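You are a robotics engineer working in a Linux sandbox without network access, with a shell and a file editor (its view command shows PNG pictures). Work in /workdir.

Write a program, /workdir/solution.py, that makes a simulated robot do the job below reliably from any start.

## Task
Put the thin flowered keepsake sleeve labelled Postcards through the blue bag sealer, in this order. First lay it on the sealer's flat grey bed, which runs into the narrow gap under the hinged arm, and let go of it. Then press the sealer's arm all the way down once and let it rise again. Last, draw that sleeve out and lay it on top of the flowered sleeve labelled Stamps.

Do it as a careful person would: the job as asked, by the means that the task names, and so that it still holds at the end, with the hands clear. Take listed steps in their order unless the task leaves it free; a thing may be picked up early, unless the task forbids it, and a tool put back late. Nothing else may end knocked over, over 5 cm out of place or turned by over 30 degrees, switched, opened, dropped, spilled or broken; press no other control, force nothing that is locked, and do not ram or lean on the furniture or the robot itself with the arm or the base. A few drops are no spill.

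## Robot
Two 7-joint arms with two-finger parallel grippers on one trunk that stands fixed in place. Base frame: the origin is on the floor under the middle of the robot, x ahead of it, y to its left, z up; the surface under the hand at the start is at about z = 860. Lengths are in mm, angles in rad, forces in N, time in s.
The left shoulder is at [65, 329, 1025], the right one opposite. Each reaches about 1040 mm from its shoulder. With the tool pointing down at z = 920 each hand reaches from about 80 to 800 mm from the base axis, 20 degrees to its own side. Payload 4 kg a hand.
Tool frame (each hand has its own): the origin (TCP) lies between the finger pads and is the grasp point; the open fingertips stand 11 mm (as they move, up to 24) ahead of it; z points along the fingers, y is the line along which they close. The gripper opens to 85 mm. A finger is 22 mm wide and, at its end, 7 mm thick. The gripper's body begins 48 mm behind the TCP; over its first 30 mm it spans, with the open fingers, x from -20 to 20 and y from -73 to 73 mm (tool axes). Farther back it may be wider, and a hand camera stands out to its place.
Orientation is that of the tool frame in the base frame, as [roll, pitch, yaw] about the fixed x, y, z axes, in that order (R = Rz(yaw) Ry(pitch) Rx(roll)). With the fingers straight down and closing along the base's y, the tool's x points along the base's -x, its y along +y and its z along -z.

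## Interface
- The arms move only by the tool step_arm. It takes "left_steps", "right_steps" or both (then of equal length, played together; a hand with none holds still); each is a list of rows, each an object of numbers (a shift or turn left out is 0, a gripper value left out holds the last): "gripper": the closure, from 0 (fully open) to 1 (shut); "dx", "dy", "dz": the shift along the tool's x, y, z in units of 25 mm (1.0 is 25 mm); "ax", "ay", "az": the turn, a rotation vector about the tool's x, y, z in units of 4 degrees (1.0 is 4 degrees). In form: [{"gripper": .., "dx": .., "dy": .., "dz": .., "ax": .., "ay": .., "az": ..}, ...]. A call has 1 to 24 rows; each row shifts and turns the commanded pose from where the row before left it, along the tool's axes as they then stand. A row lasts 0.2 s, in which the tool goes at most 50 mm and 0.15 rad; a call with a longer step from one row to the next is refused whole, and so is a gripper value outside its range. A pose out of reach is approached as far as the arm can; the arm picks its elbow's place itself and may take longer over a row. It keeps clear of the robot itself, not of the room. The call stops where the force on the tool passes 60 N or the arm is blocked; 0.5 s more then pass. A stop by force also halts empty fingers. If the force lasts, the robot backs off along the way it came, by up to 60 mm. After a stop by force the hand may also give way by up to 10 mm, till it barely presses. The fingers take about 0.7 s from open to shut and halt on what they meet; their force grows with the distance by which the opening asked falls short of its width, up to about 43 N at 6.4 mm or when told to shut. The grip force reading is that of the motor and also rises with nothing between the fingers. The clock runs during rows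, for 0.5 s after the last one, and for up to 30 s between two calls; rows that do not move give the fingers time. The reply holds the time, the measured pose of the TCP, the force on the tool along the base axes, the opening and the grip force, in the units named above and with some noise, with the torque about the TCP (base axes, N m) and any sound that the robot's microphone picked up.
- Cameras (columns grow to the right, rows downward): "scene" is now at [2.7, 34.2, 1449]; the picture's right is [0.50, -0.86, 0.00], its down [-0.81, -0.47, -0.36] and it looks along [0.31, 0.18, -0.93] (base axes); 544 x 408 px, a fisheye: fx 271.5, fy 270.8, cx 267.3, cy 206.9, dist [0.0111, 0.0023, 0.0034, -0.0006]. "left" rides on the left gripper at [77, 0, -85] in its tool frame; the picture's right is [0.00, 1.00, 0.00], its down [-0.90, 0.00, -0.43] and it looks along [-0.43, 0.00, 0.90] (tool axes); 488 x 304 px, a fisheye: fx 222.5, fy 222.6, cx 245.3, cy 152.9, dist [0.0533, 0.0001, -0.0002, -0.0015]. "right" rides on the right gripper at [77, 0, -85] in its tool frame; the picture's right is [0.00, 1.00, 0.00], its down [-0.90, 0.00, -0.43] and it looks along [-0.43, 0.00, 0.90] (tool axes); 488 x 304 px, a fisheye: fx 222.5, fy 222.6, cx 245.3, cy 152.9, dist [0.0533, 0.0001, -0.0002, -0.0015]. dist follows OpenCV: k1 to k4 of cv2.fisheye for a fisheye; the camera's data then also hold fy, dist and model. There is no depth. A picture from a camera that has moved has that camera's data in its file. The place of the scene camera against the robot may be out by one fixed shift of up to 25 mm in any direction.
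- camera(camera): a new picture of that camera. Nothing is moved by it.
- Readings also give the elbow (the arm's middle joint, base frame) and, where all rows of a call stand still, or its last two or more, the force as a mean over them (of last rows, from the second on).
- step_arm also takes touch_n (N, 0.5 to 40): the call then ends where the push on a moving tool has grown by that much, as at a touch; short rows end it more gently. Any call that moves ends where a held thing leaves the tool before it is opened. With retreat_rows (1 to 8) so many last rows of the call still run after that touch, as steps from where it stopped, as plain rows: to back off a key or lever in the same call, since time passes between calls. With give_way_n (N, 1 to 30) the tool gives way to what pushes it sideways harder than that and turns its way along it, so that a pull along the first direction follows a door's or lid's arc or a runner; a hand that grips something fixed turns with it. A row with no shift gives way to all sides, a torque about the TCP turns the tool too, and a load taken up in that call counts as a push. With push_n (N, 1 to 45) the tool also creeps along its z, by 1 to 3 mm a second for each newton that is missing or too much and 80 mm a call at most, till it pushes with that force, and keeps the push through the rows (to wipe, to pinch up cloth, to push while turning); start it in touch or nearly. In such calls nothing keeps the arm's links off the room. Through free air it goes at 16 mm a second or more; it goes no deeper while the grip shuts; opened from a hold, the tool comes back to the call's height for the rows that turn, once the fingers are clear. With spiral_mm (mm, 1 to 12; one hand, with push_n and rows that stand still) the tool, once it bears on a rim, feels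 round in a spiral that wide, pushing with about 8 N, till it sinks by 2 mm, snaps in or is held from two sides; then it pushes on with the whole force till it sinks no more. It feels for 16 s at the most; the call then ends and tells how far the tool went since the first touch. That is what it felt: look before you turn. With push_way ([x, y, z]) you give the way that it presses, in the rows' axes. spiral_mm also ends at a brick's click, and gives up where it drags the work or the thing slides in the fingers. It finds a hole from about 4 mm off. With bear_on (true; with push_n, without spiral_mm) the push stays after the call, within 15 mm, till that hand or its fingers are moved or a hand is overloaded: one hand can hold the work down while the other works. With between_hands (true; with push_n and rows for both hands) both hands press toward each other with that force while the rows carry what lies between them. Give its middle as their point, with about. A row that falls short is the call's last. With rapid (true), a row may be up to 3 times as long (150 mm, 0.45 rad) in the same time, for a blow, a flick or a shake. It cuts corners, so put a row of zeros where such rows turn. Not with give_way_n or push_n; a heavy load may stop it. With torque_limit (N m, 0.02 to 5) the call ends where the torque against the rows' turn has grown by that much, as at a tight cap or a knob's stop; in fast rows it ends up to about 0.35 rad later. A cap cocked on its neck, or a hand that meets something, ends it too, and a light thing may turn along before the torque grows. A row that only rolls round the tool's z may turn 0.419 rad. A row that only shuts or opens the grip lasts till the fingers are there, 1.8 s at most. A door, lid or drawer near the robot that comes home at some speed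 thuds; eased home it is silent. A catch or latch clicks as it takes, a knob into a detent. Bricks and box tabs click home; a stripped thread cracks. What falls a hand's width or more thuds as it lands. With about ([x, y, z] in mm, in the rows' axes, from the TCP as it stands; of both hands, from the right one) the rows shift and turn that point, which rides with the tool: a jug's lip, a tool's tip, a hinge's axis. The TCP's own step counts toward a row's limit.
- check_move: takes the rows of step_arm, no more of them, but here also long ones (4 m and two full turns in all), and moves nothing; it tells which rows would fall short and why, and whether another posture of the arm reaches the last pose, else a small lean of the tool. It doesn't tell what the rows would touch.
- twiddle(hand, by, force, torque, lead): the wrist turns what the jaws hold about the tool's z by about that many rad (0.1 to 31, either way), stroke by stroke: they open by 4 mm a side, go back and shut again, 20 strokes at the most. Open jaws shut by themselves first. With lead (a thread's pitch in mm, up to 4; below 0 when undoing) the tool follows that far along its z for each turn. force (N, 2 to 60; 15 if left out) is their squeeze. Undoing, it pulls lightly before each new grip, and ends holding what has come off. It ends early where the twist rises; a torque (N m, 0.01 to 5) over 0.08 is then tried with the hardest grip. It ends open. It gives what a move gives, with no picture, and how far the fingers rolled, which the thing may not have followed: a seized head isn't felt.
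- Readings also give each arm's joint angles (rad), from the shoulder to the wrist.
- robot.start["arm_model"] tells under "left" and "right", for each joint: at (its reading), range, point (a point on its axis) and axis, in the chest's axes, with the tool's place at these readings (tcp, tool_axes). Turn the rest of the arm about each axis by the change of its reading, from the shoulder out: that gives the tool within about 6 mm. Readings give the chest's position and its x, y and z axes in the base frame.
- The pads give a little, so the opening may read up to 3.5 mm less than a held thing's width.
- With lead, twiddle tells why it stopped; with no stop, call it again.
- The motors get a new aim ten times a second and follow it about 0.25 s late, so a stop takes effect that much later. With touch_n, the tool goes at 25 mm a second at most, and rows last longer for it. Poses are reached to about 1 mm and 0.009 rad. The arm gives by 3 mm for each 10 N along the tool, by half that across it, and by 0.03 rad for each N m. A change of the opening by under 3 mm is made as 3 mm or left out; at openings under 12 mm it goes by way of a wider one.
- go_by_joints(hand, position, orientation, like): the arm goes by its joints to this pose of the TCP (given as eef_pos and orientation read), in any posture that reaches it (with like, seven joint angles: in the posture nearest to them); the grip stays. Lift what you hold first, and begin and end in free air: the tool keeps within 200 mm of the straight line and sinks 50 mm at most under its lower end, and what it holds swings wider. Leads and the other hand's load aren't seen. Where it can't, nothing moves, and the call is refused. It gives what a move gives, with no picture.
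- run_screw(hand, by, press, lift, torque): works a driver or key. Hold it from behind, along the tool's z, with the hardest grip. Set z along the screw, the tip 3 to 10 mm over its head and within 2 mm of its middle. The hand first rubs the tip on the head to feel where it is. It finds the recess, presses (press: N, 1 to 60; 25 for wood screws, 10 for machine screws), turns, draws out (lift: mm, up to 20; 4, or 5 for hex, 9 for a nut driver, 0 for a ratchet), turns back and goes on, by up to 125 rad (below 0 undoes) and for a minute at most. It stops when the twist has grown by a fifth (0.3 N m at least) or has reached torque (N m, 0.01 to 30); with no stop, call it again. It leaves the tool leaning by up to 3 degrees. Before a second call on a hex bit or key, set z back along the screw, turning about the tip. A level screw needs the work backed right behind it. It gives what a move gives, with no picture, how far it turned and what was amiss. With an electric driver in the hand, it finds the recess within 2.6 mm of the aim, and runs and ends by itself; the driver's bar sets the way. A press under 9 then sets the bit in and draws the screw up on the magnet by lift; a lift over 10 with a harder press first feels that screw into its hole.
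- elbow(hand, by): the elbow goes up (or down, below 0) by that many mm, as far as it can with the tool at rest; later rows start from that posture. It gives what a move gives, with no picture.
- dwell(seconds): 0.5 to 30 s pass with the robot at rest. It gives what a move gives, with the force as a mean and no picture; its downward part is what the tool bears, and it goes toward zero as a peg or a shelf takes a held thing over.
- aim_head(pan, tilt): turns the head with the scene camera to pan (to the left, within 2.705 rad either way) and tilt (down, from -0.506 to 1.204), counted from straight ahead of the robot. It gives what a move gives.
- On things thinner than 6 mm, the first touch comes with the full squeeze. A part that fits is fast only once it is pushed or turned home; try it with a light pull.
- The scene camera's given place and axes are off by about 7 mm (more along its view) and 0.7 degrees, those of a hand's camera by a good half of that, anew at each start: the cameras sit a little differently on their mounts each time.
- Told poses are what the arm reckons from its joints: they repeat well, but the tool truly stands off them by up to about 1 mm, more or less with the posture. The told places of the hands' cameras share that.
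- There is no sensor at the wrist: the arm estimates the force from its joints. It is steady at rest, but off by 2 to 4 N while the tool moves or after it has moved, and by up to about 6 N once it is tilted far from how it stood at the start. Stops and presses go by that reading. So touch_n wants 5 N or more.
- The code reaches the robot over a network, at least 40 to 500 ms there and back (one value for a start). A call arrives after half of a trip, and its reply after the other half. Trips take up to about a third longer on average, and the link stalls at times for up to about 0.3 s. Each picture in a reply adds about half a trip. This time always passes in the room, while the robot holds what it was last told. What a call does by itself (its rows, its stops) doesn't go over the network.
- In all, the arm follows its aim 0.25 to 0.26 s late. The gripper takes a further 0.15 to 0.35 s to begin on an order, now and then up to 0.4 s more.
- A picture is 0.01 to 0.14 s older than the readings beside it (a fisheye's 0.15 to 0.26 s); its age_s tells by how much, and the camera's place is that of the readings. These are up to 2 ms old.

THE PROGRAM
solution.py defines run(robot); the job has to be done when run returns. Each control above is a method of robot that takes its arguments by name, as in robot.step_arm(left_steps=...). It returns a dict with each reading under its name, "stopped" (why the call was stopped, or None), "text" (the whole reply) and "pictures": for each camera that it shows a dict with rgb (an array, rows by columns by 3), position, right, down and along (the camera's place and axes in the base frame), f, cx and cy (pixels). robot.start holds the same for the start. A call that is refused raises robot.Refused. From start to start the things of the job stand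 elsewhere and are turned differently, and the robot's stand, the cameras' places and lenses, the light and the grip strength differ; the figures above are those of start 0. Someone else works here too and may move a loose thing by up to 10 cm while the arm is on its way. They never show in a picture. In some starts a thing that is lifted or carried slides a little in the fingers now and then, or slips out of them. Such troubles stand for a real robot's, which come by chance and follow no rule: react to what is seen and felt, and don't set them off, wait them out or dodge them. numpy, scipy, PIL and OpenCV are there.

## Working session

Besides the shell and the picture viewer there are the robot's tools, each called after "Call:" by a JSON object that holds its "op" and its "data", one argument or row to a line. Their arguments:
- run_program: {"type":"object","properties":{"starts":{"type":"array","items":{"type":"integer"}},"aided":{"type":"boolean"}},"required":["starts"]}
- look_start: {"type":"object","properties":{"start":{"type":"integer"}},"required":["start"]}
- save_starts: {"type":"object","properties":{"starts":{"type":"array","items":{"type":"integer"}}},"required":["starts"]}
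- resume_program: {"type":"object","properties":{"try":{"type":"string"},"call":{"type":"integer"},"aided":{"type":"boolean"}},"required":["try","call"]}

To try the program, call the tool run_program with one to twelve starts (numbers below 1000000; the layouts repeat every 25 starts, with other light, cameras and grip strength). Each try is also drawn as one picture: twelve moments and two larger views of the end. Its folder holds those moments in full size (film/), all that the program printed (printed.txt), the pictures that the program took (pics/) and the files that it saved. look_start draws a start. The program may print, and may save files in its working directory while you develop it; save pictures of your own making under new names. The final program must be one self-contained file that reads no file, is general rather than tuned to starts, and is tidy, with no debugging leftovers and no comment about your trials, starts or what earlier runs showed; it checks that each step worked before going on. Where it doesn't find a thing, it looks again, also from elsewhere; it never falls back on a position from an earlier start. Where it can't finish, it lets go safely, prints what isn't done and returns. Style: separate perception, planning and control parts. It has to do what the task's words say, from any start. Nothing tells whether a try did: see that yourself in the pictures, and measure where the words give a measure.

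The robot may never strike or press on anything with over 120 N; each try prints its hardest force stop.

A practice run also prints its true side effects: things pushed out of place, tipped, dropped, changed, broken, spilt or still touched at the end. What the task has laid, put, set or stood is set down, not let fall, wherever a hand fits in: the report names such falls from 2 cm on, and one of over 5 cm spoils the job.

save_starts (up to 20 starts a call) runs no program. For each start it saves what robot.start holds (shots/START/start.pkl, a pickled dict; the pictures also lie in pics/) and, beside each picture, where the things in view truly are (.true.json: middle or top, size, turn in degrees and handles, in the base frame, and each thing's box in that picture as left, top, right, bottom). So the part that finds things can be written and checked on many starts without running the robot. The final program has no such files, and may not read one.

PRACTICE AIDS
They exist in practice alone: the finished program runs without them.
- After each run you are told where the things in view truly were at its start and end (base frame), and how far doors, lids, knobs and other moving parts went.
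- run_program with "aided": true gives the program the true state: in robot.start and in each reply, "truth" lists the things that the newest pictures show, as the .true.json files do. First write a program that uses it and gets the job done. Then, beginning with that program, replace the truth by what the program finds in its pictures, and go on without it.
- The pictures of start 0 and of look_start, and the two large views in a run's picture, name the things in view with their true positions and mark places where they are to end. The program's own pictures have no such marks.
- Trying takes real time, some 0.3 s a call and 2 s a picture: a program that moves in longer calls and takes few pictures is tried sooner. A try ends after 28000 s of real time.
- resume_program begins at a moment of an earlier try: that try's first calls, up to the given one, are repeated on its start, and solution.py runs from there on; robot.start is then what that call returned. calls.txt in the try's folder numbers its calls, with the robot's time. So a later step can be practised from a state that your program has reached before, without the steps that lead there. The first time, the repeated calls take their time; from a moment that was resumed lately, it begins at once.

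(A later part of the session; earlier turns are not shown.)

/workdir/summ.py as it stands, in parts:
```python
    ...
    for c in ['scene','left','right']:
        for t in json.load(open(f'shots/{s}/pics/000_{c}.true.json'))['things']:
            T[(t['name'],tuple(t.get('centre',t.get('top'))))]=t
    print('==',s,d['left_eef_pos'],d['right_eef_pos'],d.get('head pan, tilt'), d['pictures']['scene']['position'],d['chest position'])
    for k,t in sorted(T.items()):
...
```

View /workdir/v/a.png

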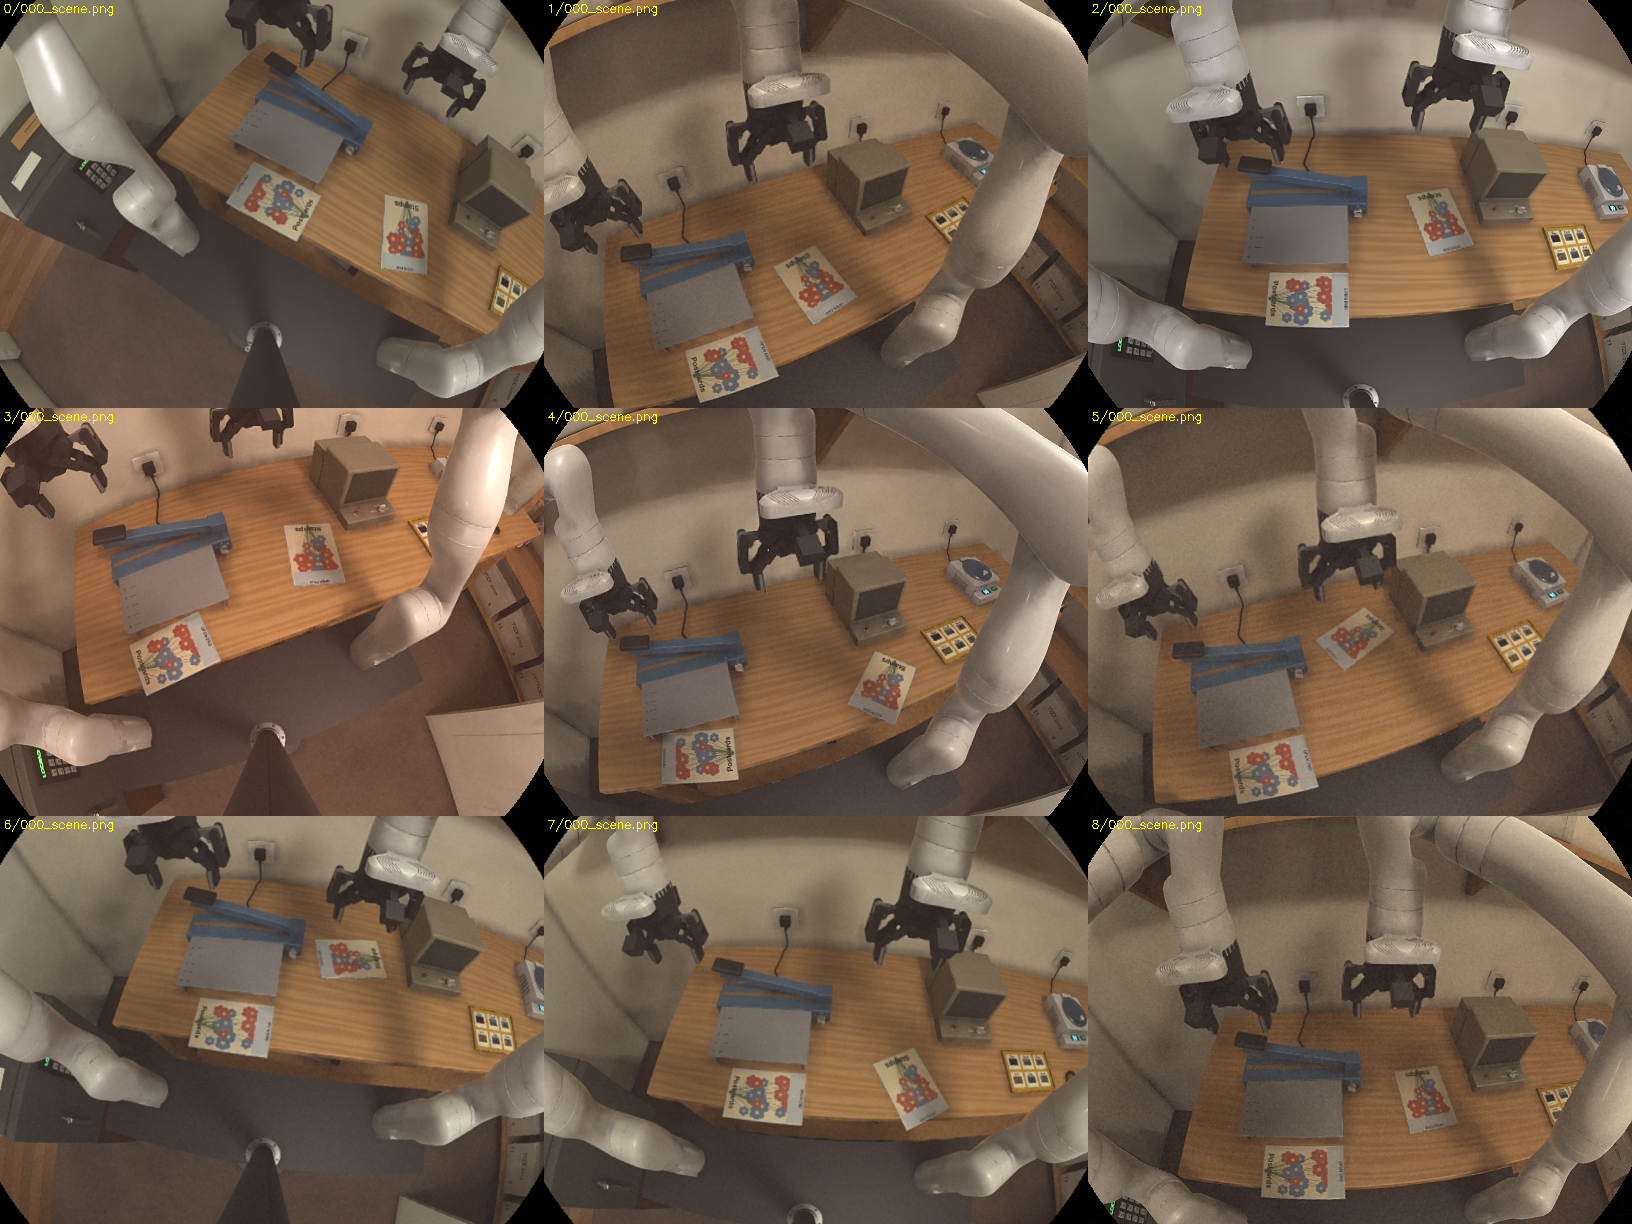

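View /workdir/v/b.png

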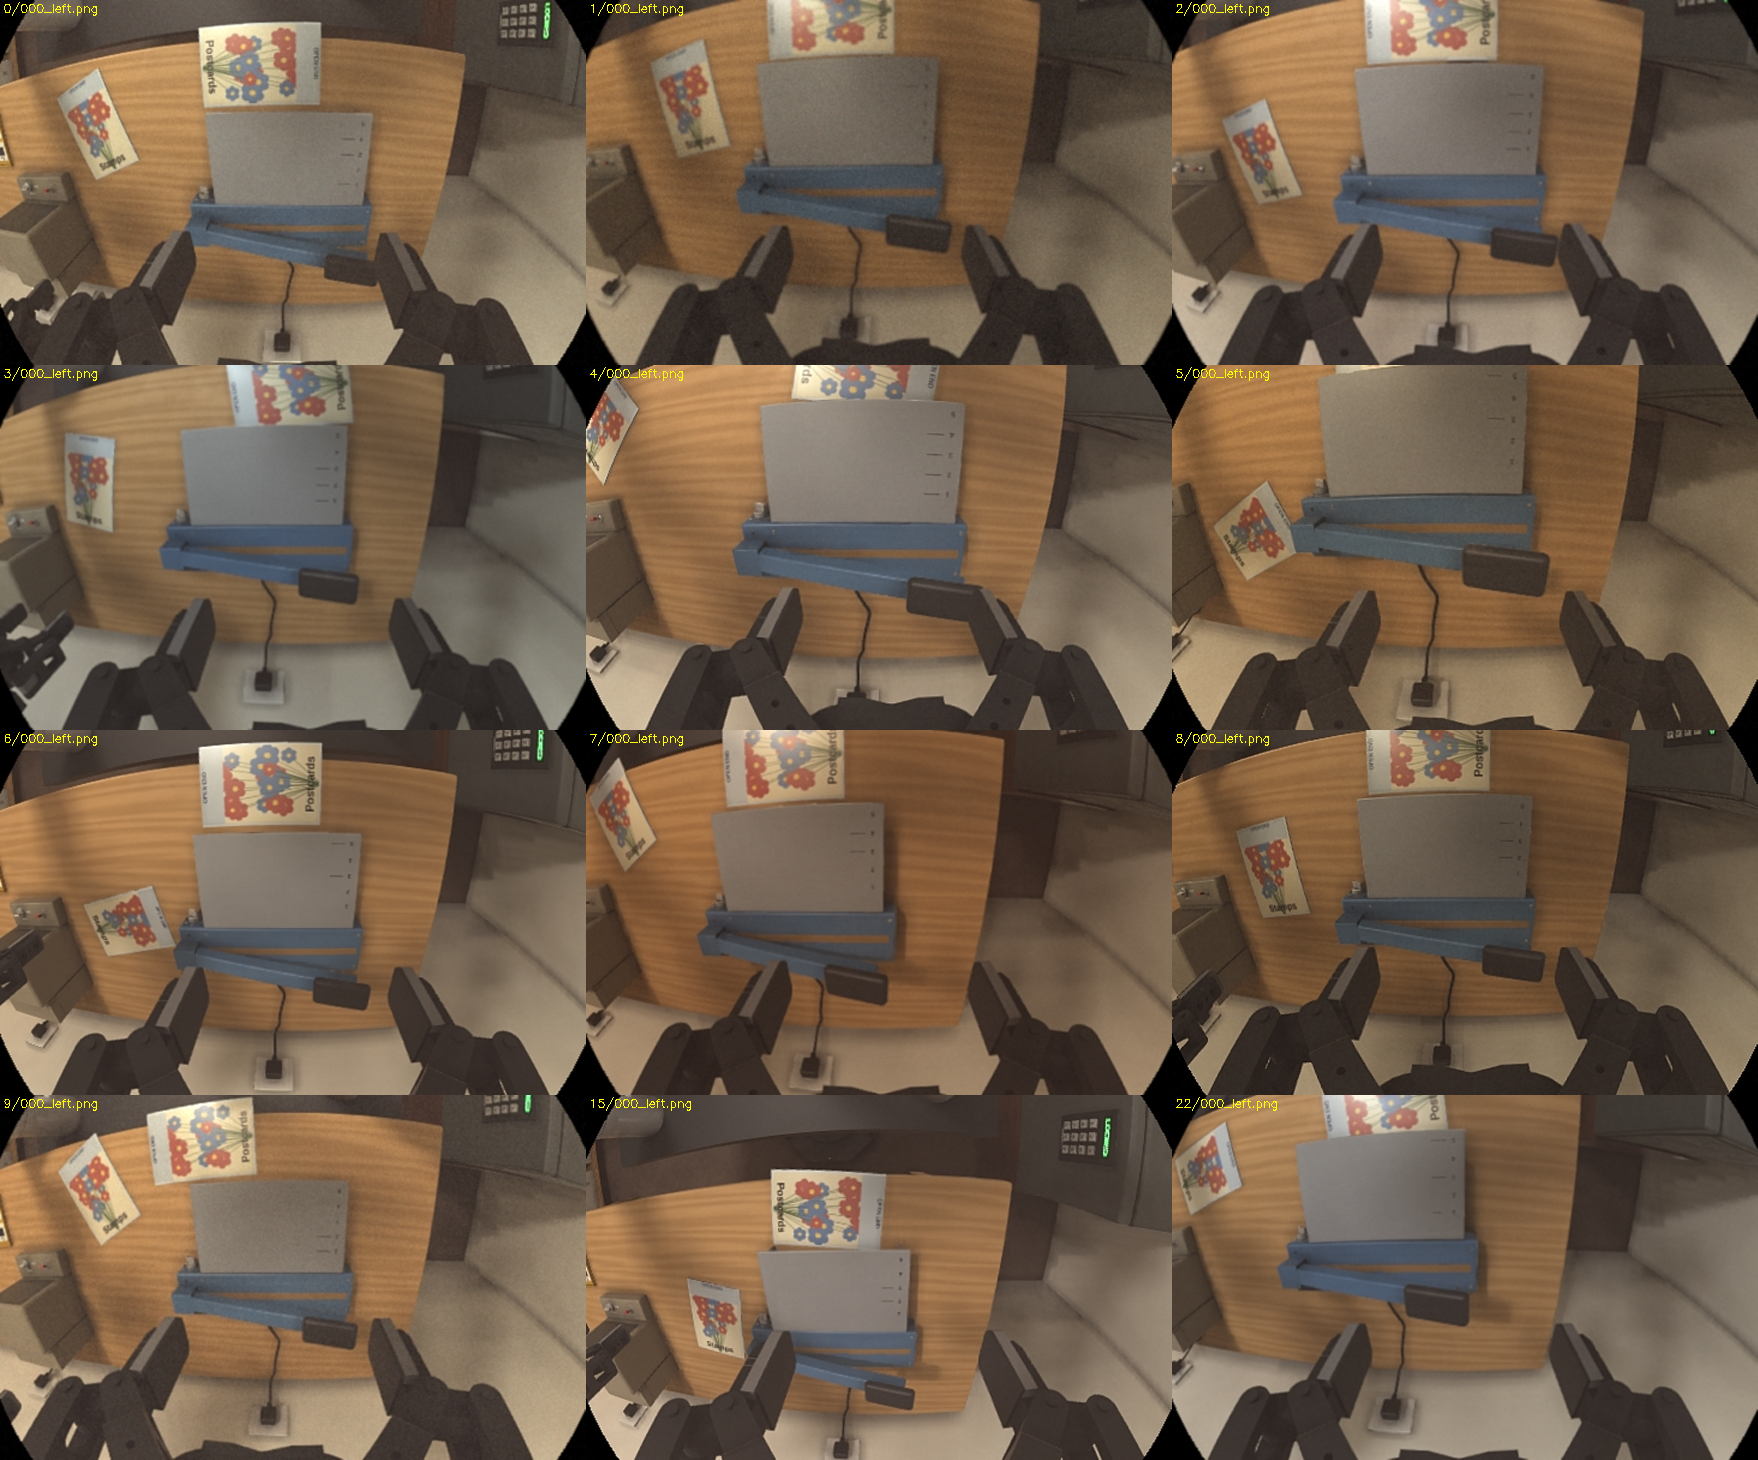

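View /workdir/v/c.png

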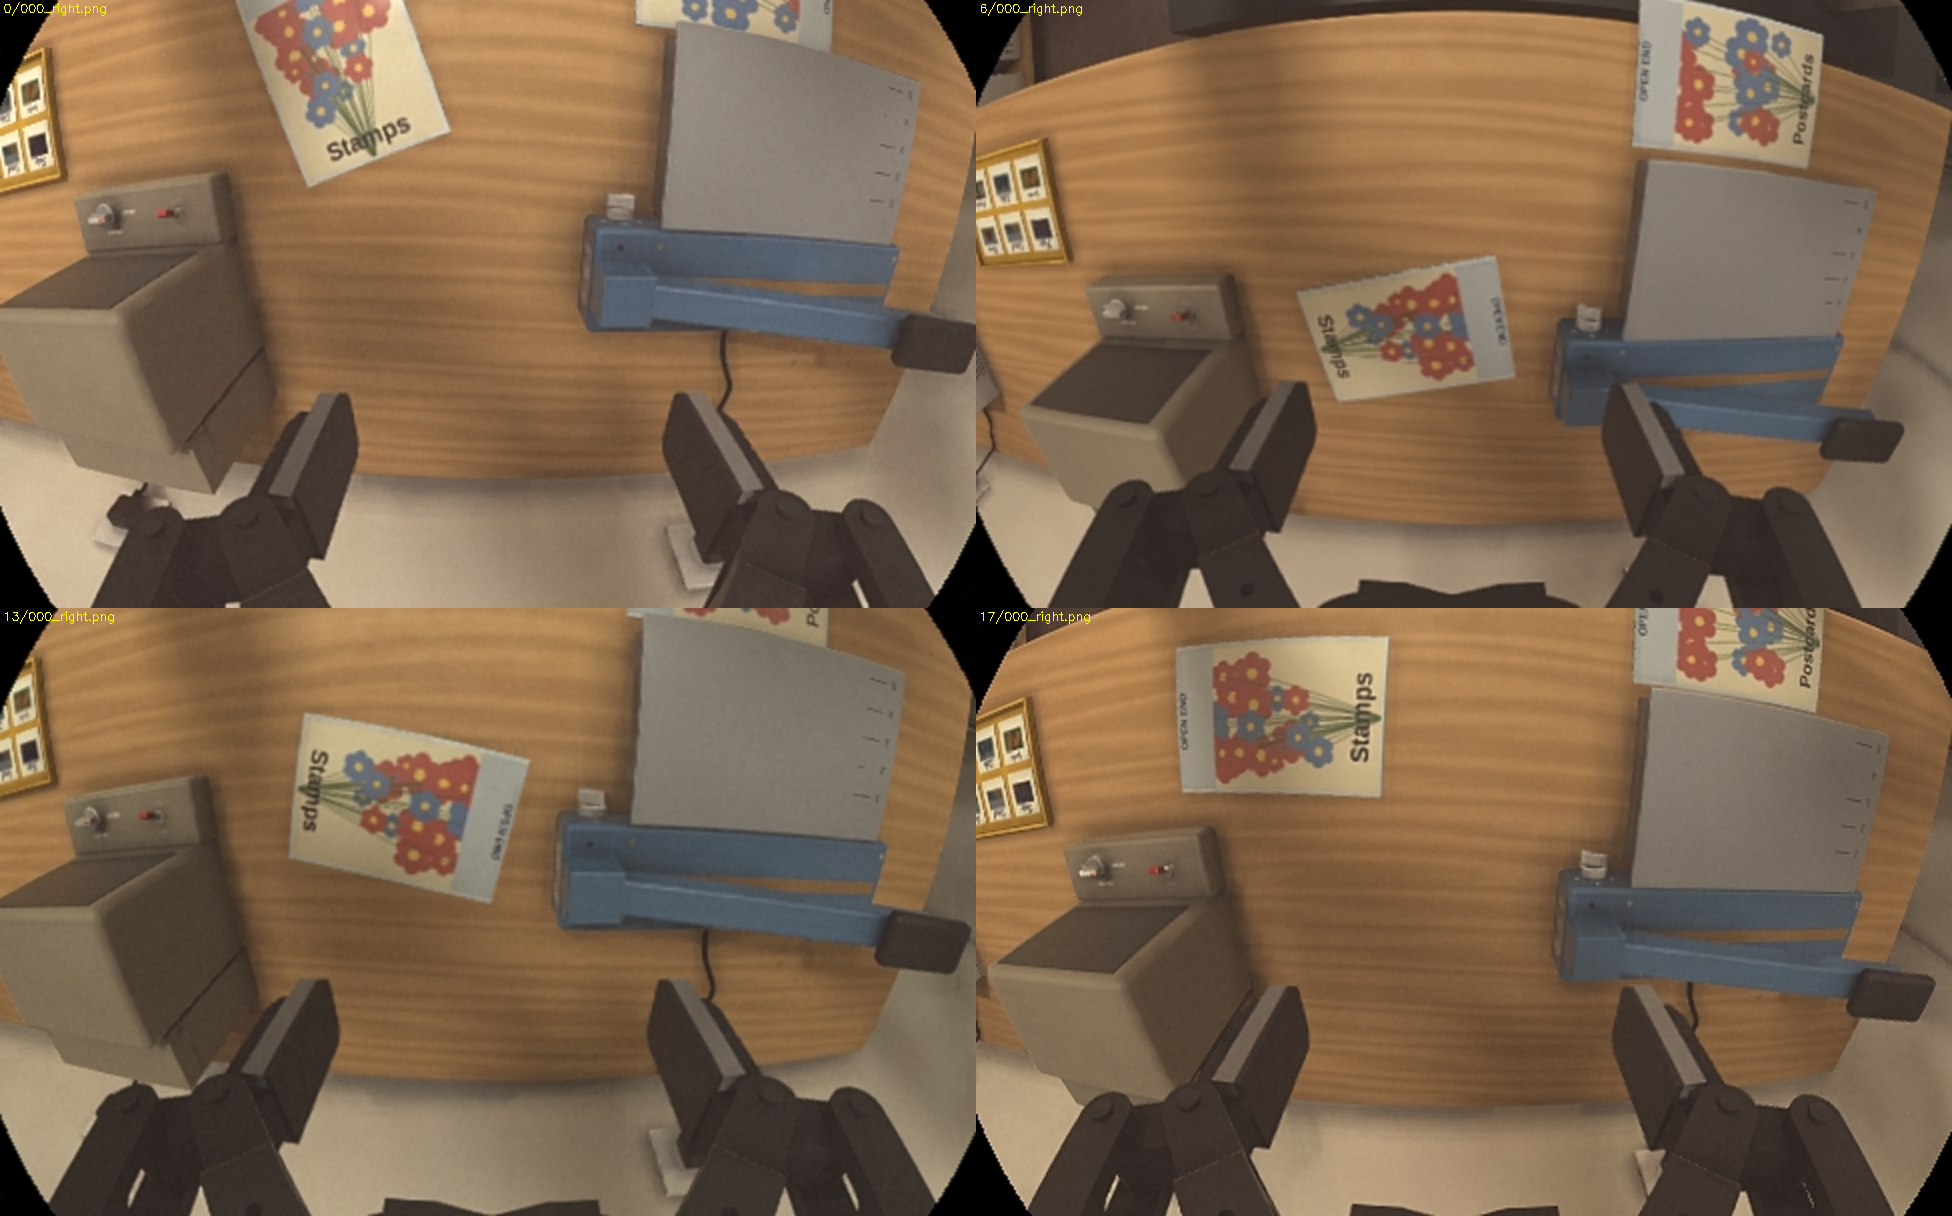

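```bash
cd /workdir; cat > lib.py <<'E'
import numpy as np, cv2, pickle, json
from scipy.spatial.transform import Rotation as Rot
def project(pic,P):
    P=np.asarray(P,float)-pic['position']
    x,y,z=P@pic['right'],P@pic['down'],P@pic['along']
    r=np.hypot(x,y)+1e-9; th=np.arctan2(r,z); k=pic['dist']; t2=th*th
    d=th*(1+t2*(k[0]+t2*(k[1]+t2*(k[2]+t2*k[3]))))
    return np.stack([pic['cx']+pic['f']*d*x/r,pic['cy']+pic['fy']*d*y/r],-1)
def ray(pic,uv):
    uv=np.asarray(uv,float)
    x=(uv[...,0]-pic['cx'])/pic['f'];y=(uv[...,1]-pic['cy'])/pic['fy']
    d=np.hypot(x,y)+1e-12;th=d.copy();k=pic['dist']
    for _ in range(20):
        t2=th*th; th=d/(1+t2*(k[0]+t2*(k[1]+t2*(k[2]+t2*k[3]))))
    s=np.sin(th)/d
    return (x*s)[...,None]*np.array(pic['right'])+(y*s)[...,None]*np.array(pic['down'])+np.cos(th)[...,None]*np.array(pic['along'])
def hit(pic,uv,z):
    r=ray(pic,uv);p=np.array(pic['position'])
    return p+r*((z-p[2])/r[...,2])[...,None]
def ortho(pic,z,x0,x1,y0,y1,s=1.0):
    xs=np.arange(x1,x0,-s);ys=np.arange(y1,y0,-s)
    X,Y=np.meshgrid(xs,ys,indexing='ij')
    uv=project(pic,np.stack([X,Y,np.full_like(X,z)],-1).astype(float)).astype(np.float32)
    return cv2.remap(pic['rgb'],uv[...,0],uv[...,1],cv2.INTER_CUBIC)
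def grid(im,x0,x1,y0,y1,s,step=50):
    im=im.copy()
    for x in range(int(np.ceil(x0/step))*step,x1,step):
        r=int(round((x1-x)/s)); im[min(r,im.shape[0]-1),::4]=(0,255,0); cv2.putText(im,str(x),(2,r-2),0,0.4,(255,255,0))
    for y in range(int(np.ceil(y0/step))*step,y1,step):
        c=int(round((y1-y)/s)); im[::4,min(c,im.shape[1]-1)]=(0,255,0); cv2.putText(im,str(y),(c+2,12),0,0.4,(255,255,0))
    return im
def load(png):
    d=json.load(open(png[:-4]+'.json'))
    for k in('position','right','down','along','dist'): d[k]=np.array(d[k])
    d['rgb']=cv2.imread(png)[...,::-1].copy(); return d
def truth(s):
    T={}
    for c in ['scene','left','right']:
        for t in json.load(open(f'shots/{s}/pics/000_{c}.true.json'))['things']:
            T[(t['name'],tuple(t.get('centre',t.get('top'))))]=t
    return list(T.values())
def save(f,rgb): cv2.imwrite(f,rgb[...,::-1])
E
python3 -c "
from lib import *
p=load('shots/6/pics/000_left.png');q=load('shots/6/pics/000_scene.png')
b=(150,620,-80,380)
A=grid(ortho(p,910,*b,0.6),*b,0.6)
B=grid(ortho(p,860,*b,0.6),*b,0.6)
b=(-100,850,-900,630)
C=grid(ortho(q,860,*b,1.0),*b,1.0,100)
AB=np.hstack([A,B])[:,:C.shape[1]]
save('v/a.png',np.vstack([AB,C[:,:AB.shape[1]]]))
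q=load('shots/0/pics/000_scene.png')
for z in (700,740,760): print(hit(q,[263,337],z))
"
```

```text
[-73.43373251   3.04801621 700.        ]
[-69.36784559   4.71167355 740.        ]
[-67.33490214   5.54350222 760.        ]
```

View /workdir/v/a.png

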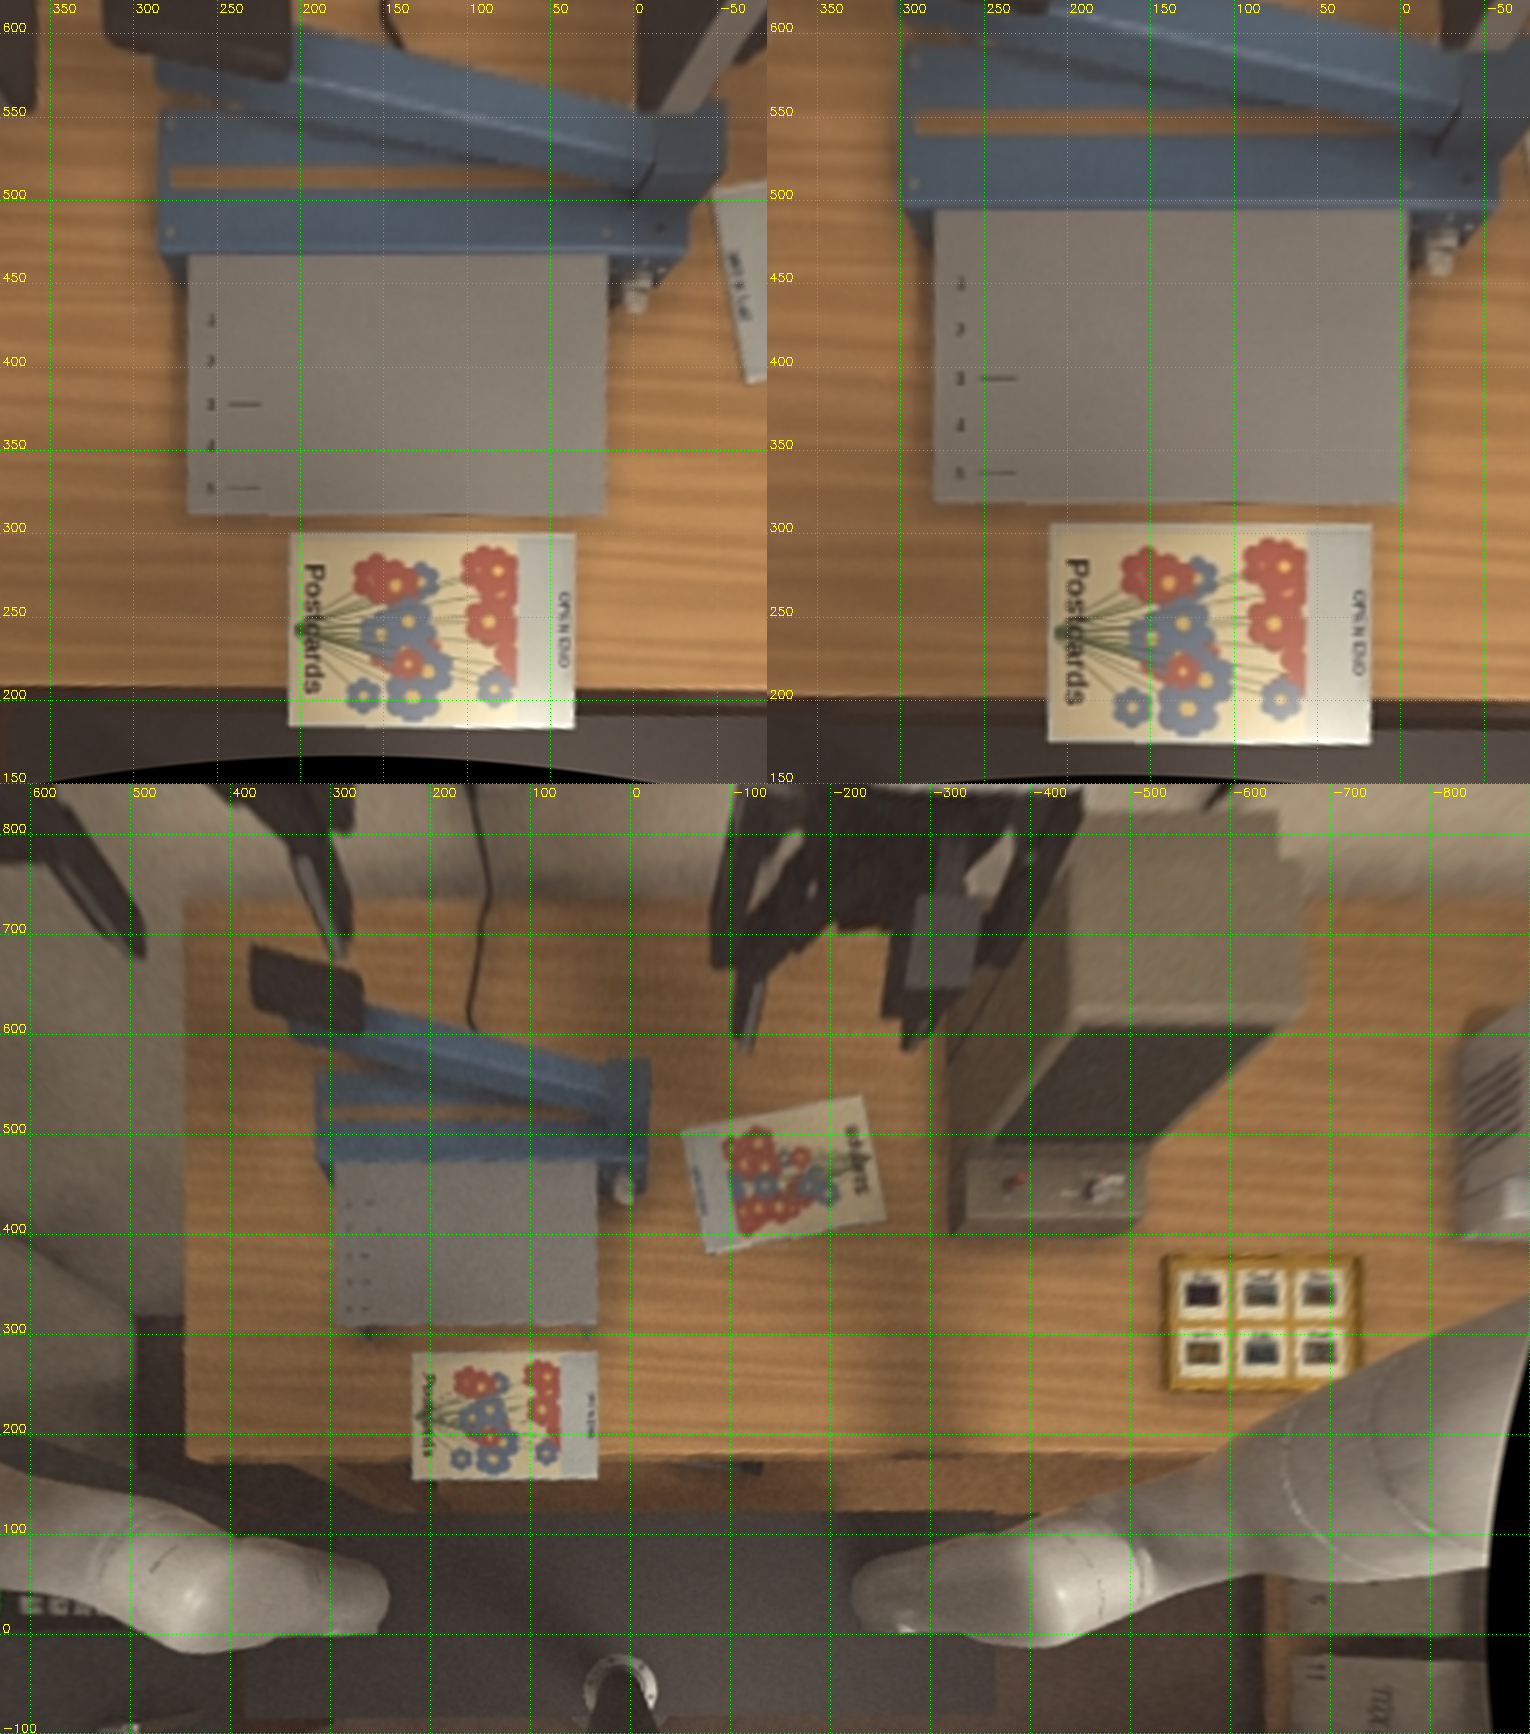

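```bash
cd /workdir; cat > kin.py <<'E'
import numpy as np,pickle
from scipy.spatial.transform import Rotation as Rot
def rod(a,t):
    K=np.array([[0,-a[2],a[1]],[a[2],0,-a[0]],[-a[1],a[0],0]])
    return np.eye(3)+np.sin(t)*K+(1-np.cos(t))*K@K
class Kin:
    def __init__(s,start,hand):
        m=start['arm_model'][hand]
        C=np.array(start['chest axes']).T;c=np.array(start['chest position'])
        s.at=np.array(m['at']);s.rng=np.array(m['range'])
        s.pt=np.array(m['point'])@C.T+c;s.ax=np.array(m['axis'])@C.T
        s.ax/=np.linalg.norm(s.ax,axis=1)[:,None]
        s.tcp=C@m['tcp']+c;s.R=C@np.array(m['tool_axes']).T
    def fk(s,q):
        R=np.eye(3);t=np.zeros(3);P=[];A=[]
        for i in range(7):
            P.append(R@s.pt[i]+t);A.append(R@s.ax[i])
            Ri=rod(s.ax[i],q[i]-s.at[i]);t=R@(s.pt[i]-Ri@s.pt[i])+t;R=R@Ri
        return R@s.tcp+t,R@s.R,np.array(P),np.array(A)
    def ik(s,p,R,q,n=60):
        q=np.array(q,float)
        for _ in range(n):
            p0,R0,P,A=s.fk(q)
            e=np.r_[(p-p0)/300,Rot.from_matrix(R@R0.T).as_rotvec()]
            if np.abs(e).max()<1e-3: return q
            J=np.vstack([np.cross(A,p0-P).T/300,A.T])
            d=J.T@np.linalg.solve(J@J.T+1e-3*np.eye(6),e)
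            q=np.clip(q+d*min(1,0.4/np.abs(d).max()),s.rng[:,0]+.03,s.rng[:,1]-.03)
        return None
def side(h,t,flip):
    h,t=np.radians([h,t])
    z=np.array([np.cos(h)*np.cos(t),np.sin(h)*np.cos(t),-np.sin(t)])
    x=np.array([-np.sin(h),np.cos(h),0])*flip
    return np.c_[x,np.cross(z,x),z]
E
python3 -c "
from kin import *
np.set_printoptions(precision=2,suppress=True,linewidth=150)
st=pickle.load(open('shots/0/start.pkl','rb'))
for h in('left','right'):
  k=Kin(st,h);print(k.fk(np.zeros(7)))
for s in range(25):
  d=pickle.load(open(f'shots/{s}/start.pkl','rb'));print(d['left_joint angles'],d['right_joint angles'],[ (round(p['f']),p['rgb'].shape[:2]) for p in d['pictures'].values()])
k=Kin(st,'left')
for x in (135,235):
 for h in (-20,0,20,60):
  for flip in (1,-1):
    q=k.ik(np.array([x,117,862.]),side(h,5,flip),[2.6,0.3,0.5,2,0,1.5,0],200)
    print(x,h,flip,q, None if q is None else k.fk(q)[2][[3,5]].round().ravel())
"
```

```text
(array([  59.93,  328.56, 2069.45]), array([[-1.,  0.,  0.],
       [-0., -1., -0.],
       [ 0., -0.,  1.]]), array([[  59.77,  329.92,  896.5 ],
       [  59.78,  335.34, 1024.9 ],
       [  59.73,  341.63, 1235.24],
       [  59.84,  335.26, 1445.65],
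       [  59.78,  328.84, 1654.  ],
       [  59.83,  328.67, 1759.95],
       [  59.87,  328.52, 1927.45]]), array([[ 0.,  0., -1.],
       [-0.,  1.,  0.],
       [ 0.,  0.,  1.],
       [-0.,  1., -0.],
       [ 0., -0.,  1.],
       [-0.,  1.,  0.],
       [ 0., -0.,  1.]]))
(array([  60.03, -328.71, 2069.5 ]), array([[-1.,  0.,  0.],
       [-0., -1.,  0.],
       [ 0.,  0.,  1.]]), array([[  60.03, -330.08,  896.5 ],
       [  59.98, -335.46, 1024.9 ],
       [  60.09, -341.81, 1235.29],
       [  60.03, -335.43, 1445.67],
       [  60.02, -329.06, 1654.12],
       [  59.98, -328.85, 1760.  ],
       [  60.01, -328.73, 1927.5 ]]), array([[ 0.,  0.,  1.],
       [-0.,  1.,  0.],
       [ 0.,  0., -1.],
       [-0.,  1.,  0.],
       [ 0., -0., -1.],
       [-0.,  1.,  0.],
       [-0., -0., -1.]]))
[1.773, -0.164, 1.087, 1.393, 0.148, 1.82, 2.487] [0.557, 0.429, -0.096, 0.995, 0.04, 1.721, 2.505] [(272, (408, 544)), (222, (304, 488)), (222, (304, 488))]
[0.522, 0.087, -0.061, 1.321, 0.007, 1.733, 2.553] [0.562, 0.063, 0.019, 1.229, -0.002, 1.848, 2.601] [(272, (408, 544)), (222, (304, 488)), (222, (304, 488))]
[0.401, 0.016, -0.119, 1.431, 0.002, 1.696, 2.621] [0.539, 0.127, -0.063, 1.143, 0.009, 1.871, 2.541] [(272, (408, 544)), (222, (304, 488)), (222, (304, 488))]
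[0.529, 0.094, -0.044, 1.183, 0.003, 1.862, 2.571] [0.0, 0.297, -0.641, 1.248, 0.176, 1.653, 2.536] [(272, (408, 544)), (222, (304, 488)), (222, (304, 488))]
[0.073, 0.232, -0.445, 1.299, 0.099, 1.632, 2.641] [0.548, 0.122, -0.051, 1.145, 0.007, 1.873, 2.548] [(272, (408, 544)), (222, (304, 488)), (222, (304, 488))]
[-0.295, 0.218, -0.822, 1.363, 0.159, 1.627, 2.635] [0.593, 0.11, -0.003, 1.285, 0.0, 1.749, 2.545] [(272, (408, 544)), (222, (304, 488)), (222, (304, 488))]
[0.504, 0.028, -0.014, 1.295, 0.0, 1.817, 2.623] [0.407, 0.133, -0.251, 1.401, 0.033, 1.611, 2.489] [(272, (408, 544)), (222, (304, 488)), (222, (304, 488))]
[0.047, 0.031, -0.161, 1.401, 0.005, 1.709, 2.934] [0.508, 0.113, -0.093, 1.194, 0.01, 1.836, 2.545] [(272, (408, 544)), (222, (304, 488)), (222, (304, 488))]
[0.583, 0.01, 0.075, 1.347, -0.002, 1.784, 2.632] [0.695, 0.241, -0.01, 1.131, 0.002, 1.77, 2.436] [(272, (408, 544)), (222, (304, 488)), (222, (304, 488))]
[0.592, -0.093, 0.168, 1.321, 0.016, 1.913, 2.719] [0.744, 0.354, 0.014, 0.738, -0.005, 2.051, 2.409] [(272, (408, 544)), (222, (304, 488)), (222, (304, 488))]
[0.466, 0.044, -0.068, 1.276, 0.003, 1.822, 2.609] [0.59, 0.091, 0.012, 1.285, 0.0, 1.77, 2.566] [(272, (408, 544)), (222, (304, 488)), (222, (304, 488))]
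[-0.264, 0.227, -0.803, 1.354, 0.162, 1.627, 2.623] [0.595, 0.11, -0.003, 1.283, 0.0, 1.749, 2.545] [(272, (408, 544)), (222, (304, 488)), (222, (304, 488))]
[1.145, 0.3, 1.7, 1.504, -0.298, 1.672, -2.611] [0.62, 0.218, -0.099, 1.29, 0.023, 1.632, 2.426] [(272, (408, 544)), (222, (304, 488)), (222, (304, 488))]
[2.033, -0.351, 1.339, 1.398, 0.351, 1.812, 2.519] [0.583, 0.469, -0.112, 0.932, 0.052, 1.744, 2.466] [(272, (408, 544)), (222, (304, 488)), (222, (304, 488))]
[1.311, -0.093, 0.766, 1.318, 0.068, 1.89, 2.616] [0.773, 0.339, -0.014, 1.025, 0.005, 1.778, 2.356] [(272, (408, 544)), (222, (304, 488)), (222, (304, 488))]
[1.571, -0.215, 0.869, 1.414, 0.173, 1.864, 2.482] [0.625, 0.168, -0.037, 1.356, 0.005, 1.618, 2.482] [(272, (408, 544)), (222, (304, 488)), (222, (304, 488))]
[1.073, -0.099, 0.559, 1.388, 0.052, 1.84, 2.639] [0.583, 0.15, -0.068, 1.377, 0.01, 1.616, 2.491] [(272, (408, 544)), (222, (304, 488)), (222, (304, 488))]
[0.565, 0.012, 0.059, 1.285, 0.002, 1.843, 2.641] [0.55, 0.136, -0.091, 1.395, 0.012, 1.613, 2.503] [(272, (408, 544)), (222, (304, 488)), (222, (304, 488))]
[0.826, 0.295, 1.393, 1.414, -0.293, 1.669, -2.613] [0.738, 0.271, -0.002, 1.22, 0.002, 1.649, 2.402] [(272, (408, 544)), (222, (304, 488)), (222, (304, 488))]
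[0.168, 0.021, -0.016, 1.353, 0.002, 1.768, 2.958] [0.613, 0.162, -0.044, 1.286, 0.007, 1.691, 2.487] [(272, (408, 544)), (222, (304, 488)), (222, (304, 488))]
[0.435, 0.031, -0.086, 1.286, 0.003, 1.826, 2.621] [0.646, 0.171, -0.014, 1.351, 0.003, 1.621, 2.482] [(272, (408, 544)), (222, (304, 488)), (222, (304, 488))]
[0.414, 0.014, -0.103, 1.401, 0.002, 1.726, 2.623] [0.656, 0.201, -0.03, 1.316, 0.005, 1.627, 2.454] [(272, (408, 544)), (222, (304, 488)), (222, (304, 488))]
[0.171, 0.031, -0.023, 1.337, 0.0, 1.772, 2.946] [0.641, 0.176, -0.028, 1.344, 0.005, 1.621, 2.475] [(272, (408, 544)), (222, (304, 488)), (222, (304, 488))]
[-0.464, 0.175, -0.923, 1.297, 0.14, 1.735, 2.714] [0.688, 0.218, -0.01, 1.292, 0.002, 1.632, 2.443] [(272, (408, 544)), (222, (304, 488)), (222, (304, 488))]
[1.646, -0.302, 0.813, 1.325, 0.243, 2.016, 2.393] [0.71, 0.23, 0.007, 1.278, -0.002, 1.635, 2.436] [(272, (408, 544)), (222, (304, 488)), (222, (304, 488))]
135 -20 1 [ 2.6   1.25 -0.08  2.42  0.95  1.21  1.1 ] [-280.  121. 1159. -155.  222.  889.]
135 -20 -1 [ 3.02  1.3   0.41  2.44  0.72  0.8  -1.61] [-343.  276. 1135. -155.  222.  889.]
135 0 1 [ 2.37  1.15 -0.04  2.21  0.78  1.35  1.39] [-212.   58. 1195. -173.  117.  889.]
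135 0 -1 [ 2.87  1.27  0.6   2.23  0.42  0.97 -1.16] [-327.  215. 1146. -173.  117.  889.]
135 20 1 [2.18 1.13 0.02 2.   0.62 1.48 1.59] [-153.   14. 1203. -155.   11.  889.]
135 20 -1 [ 2.65  1.28  0.68  2.02  0.26  1.21 -0.97] [-293.  133. 1144. -155.   11.  889.]
135 60 1 [1.83 1.18 0.15 1.65 0.31 1.74 1.8 ] [ -35.  -47. 1186.  -19. -150.  889.]
135 60 -1 [ 2.24  1.37  0.84  1.67 -0.01  1.65 -0.75] [-190.    1. 1105.  -19. -150.  889.]
235 -20 1 None None
235 -20 -1 None None
235 0 1 [2.26 1.23 0.16 2.4  1.07 1.1  1.23] [-189.   20. 1165.  -73.  117.  889.]
235 0 -1 [ 2.71  1.41  0.7   2.41  0.69  0.6  -1.37] [-315.  148. 1088.  -73.  117.  889.]
235 20 1 [2.05 1.15 0.17 2.15 0.83 1.27 1.57] [-111.  -14. 1198.  -55.   11.  889.]
235 20 -1 [ 2.48  1.33  0.75  2.16  0.42  0.91 -1.02] [-258.   71. 1121.  -55.   11.  889.]
235 60 1 [1.68 1.18 0.25 1.68 0.47 1.64 1.91] [  21.  -58. 1184.   81. -150.  889.]
235 60 -1 [ 2.06  1.39  0.88  1.69  0.09  1.48 -0.69] [-128.  -40. 1096.   81. -150.  889.]
```

```bash
cd /workdir; cat > base.py <<'E'
np.set_printoptions(precision=2,suppress=True,linewidth=170)
def down(yaw=0,pitch=0):
    return Rot.from_euler('z',yaw,degrees=True).as_matrix()@Rot.from_euler('y',pitch,degrees=True).as_matrix()@np.diag([-1.,1,-1])
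class Arm:
    def __init__(s,robot,h,S):
        s.r=robot;s.h=h;s.S=S
    def pose(s):
        d=s.S['last'];return np.array(d[s.h+'_eef_pos']),Rot.from_euler('xyz',d[s.h+'_orientation']).as_matrix()
    def rows(s,p1,R1,v=40,w=0.13):
        p,R=s.pose();p1=np.array(p1,float)
        if R1 is None:R1=R
        rv=Rot.from_matrix(R.T@R1).as_rotvec()
        n=int(max(1,np.ceil(np.linalg.norm(p1-p)/v),np.ceil(np.linalg.norm(rv)/w)))
        out=[]
        for i in range(n):
            d=R.T@(p1-p)/n/25;a=np.degrees(rv/n)/4
            out.append(dict(zip(('dx','dy','dz','ax','ay','az'),map(float,np.r_[d,a]))));R=R@Rot.from_rotvec(rv/n).as_matrix()
        return out
    def rep(s,d,tag=''):
        s.S['last']=d;h=s.h
        print(tag,h,d['time_s'],d[h+'_eef_pos'],d[h+'_orientation'],'F',d[h+'_wrist_force'],'T',d[h+'_ft_torque'],'w',d[h+'_gripper_width'],d[h+'_finger_force'],'q',np.array(d[h+'_joint angles']),d['stopped'],d.get('sound',''))
        return d
    def step(s,rows,tag='',**k):
        return s.rep(s.r.step_arm(**{s.h+'_steps':rows},**k),tag)
    def go(s,p,R=None,v=40,w=0.13,g=None,**k):
        rows=s.rows(p,R,v,w)
        if g is not None: rows[0]['gripper']=g
        for i in range(0,len(rows),24):
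            d=s.step(rows[i:i+24],'go%s'%np.round(p,1),**k)
            if d['stopped']:break
        return d
    def by(s,d,**k): return s.go(s.pose()[0]+d,**k)
    def grip(s,g): return s.step([{'gripper':g},{},{}],'grip')
    def pic(s,c=None):
        c=c or s.h;return s.r.camera(camera=c)['pictures'][c]
    def joints(s,p,R,like=None):
        k={} if like is None else {'like':list(map(float,like))}
        return s.rep(s.r.go_by_joints(hand=s.h,position=list(map(float,p)),orientation=list(map(float,Rot.from_matrix(R).as_euler('xyz'))),**k),'joints')
def arms(robot):
    S={'last':robot.start};return Arm(robot,'left',S),Arm(robot,'right',S)
def tr(robot,c='scene'):
    d=robot.camera(camera=c)
    T=[t for t in d['truth']] if isinstance(d['truth'],list) else d['truth']['things']
    for t in T:
        if t['name']=='keepsake sleeve':print('   TRUTH',t['centre'],t['yaw'],t['tilt'],t['foot_top_z'])
        if t['name']=='bag sealer arm':print('   TRUTH arm',t['now'])
    return T
E
cat > e1.py <<'E'
def run(robot):
    L,R=arms(robot)
    d=robot.aim_head(pan=0.0,tilt=1.2);print(d.keys(),d['pictures'].keys())
    d=L.go([330,130,1100],down(90));print(d['text'],d['pictures'].keys())
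    R.go([330,-170,1160],side(90,0,1)@Rot.from_euler('z',90,degrees=True).as_matrix())
    R.pic()
    L.grip(0.5);R.pic()
    L.grip(0.75);R.pic()
    L.grip(1);R.pic()
    R.go([400,-250,1200],down(0))
    L.go([330,130,1150],down(0,50));L.pic()
    L.go([240,117,960],down(0),g=0.3);L.pic()
    L.go([240,117,895],down(0))
    d=L.go([240,117,870],down(0),v=2,touch_n=5);print(d['text'])
    L.step([{}]*3)
    tr(robot)
    d=L.go(L.pose()[0]+[0,40,0],down(0),v=5,push_n=8);print(d['text'])
    tr(robot)
    d=L.go(L.pose()[0]+[-10,0,0],down(15),v=5,w=.03,push_n=8)
    tr(robot)
    d=L.go(L.pose()[0]+[0,-40,0],down(0),v=5,w=.03,push_n=4)
    tr(robot)
    L.by([0,0,100])
    tr(robot)
E
cat kin.py base.py e1.py > solution.py; python3 -c "
from solution import *
print(side(90,0,1)@Rot.from_euler('z',90,degrees=True).as_matrix(), down(0,50))"
```

```text
[[-0.  1.  0.]
 [ 0. -0.  1.]
 [ 1.  0.  0.]] [[-0.64  0.   -0.77]
 [ 0.    1.    0.  ]
 [ 0.77  0.   -0.64]]
```

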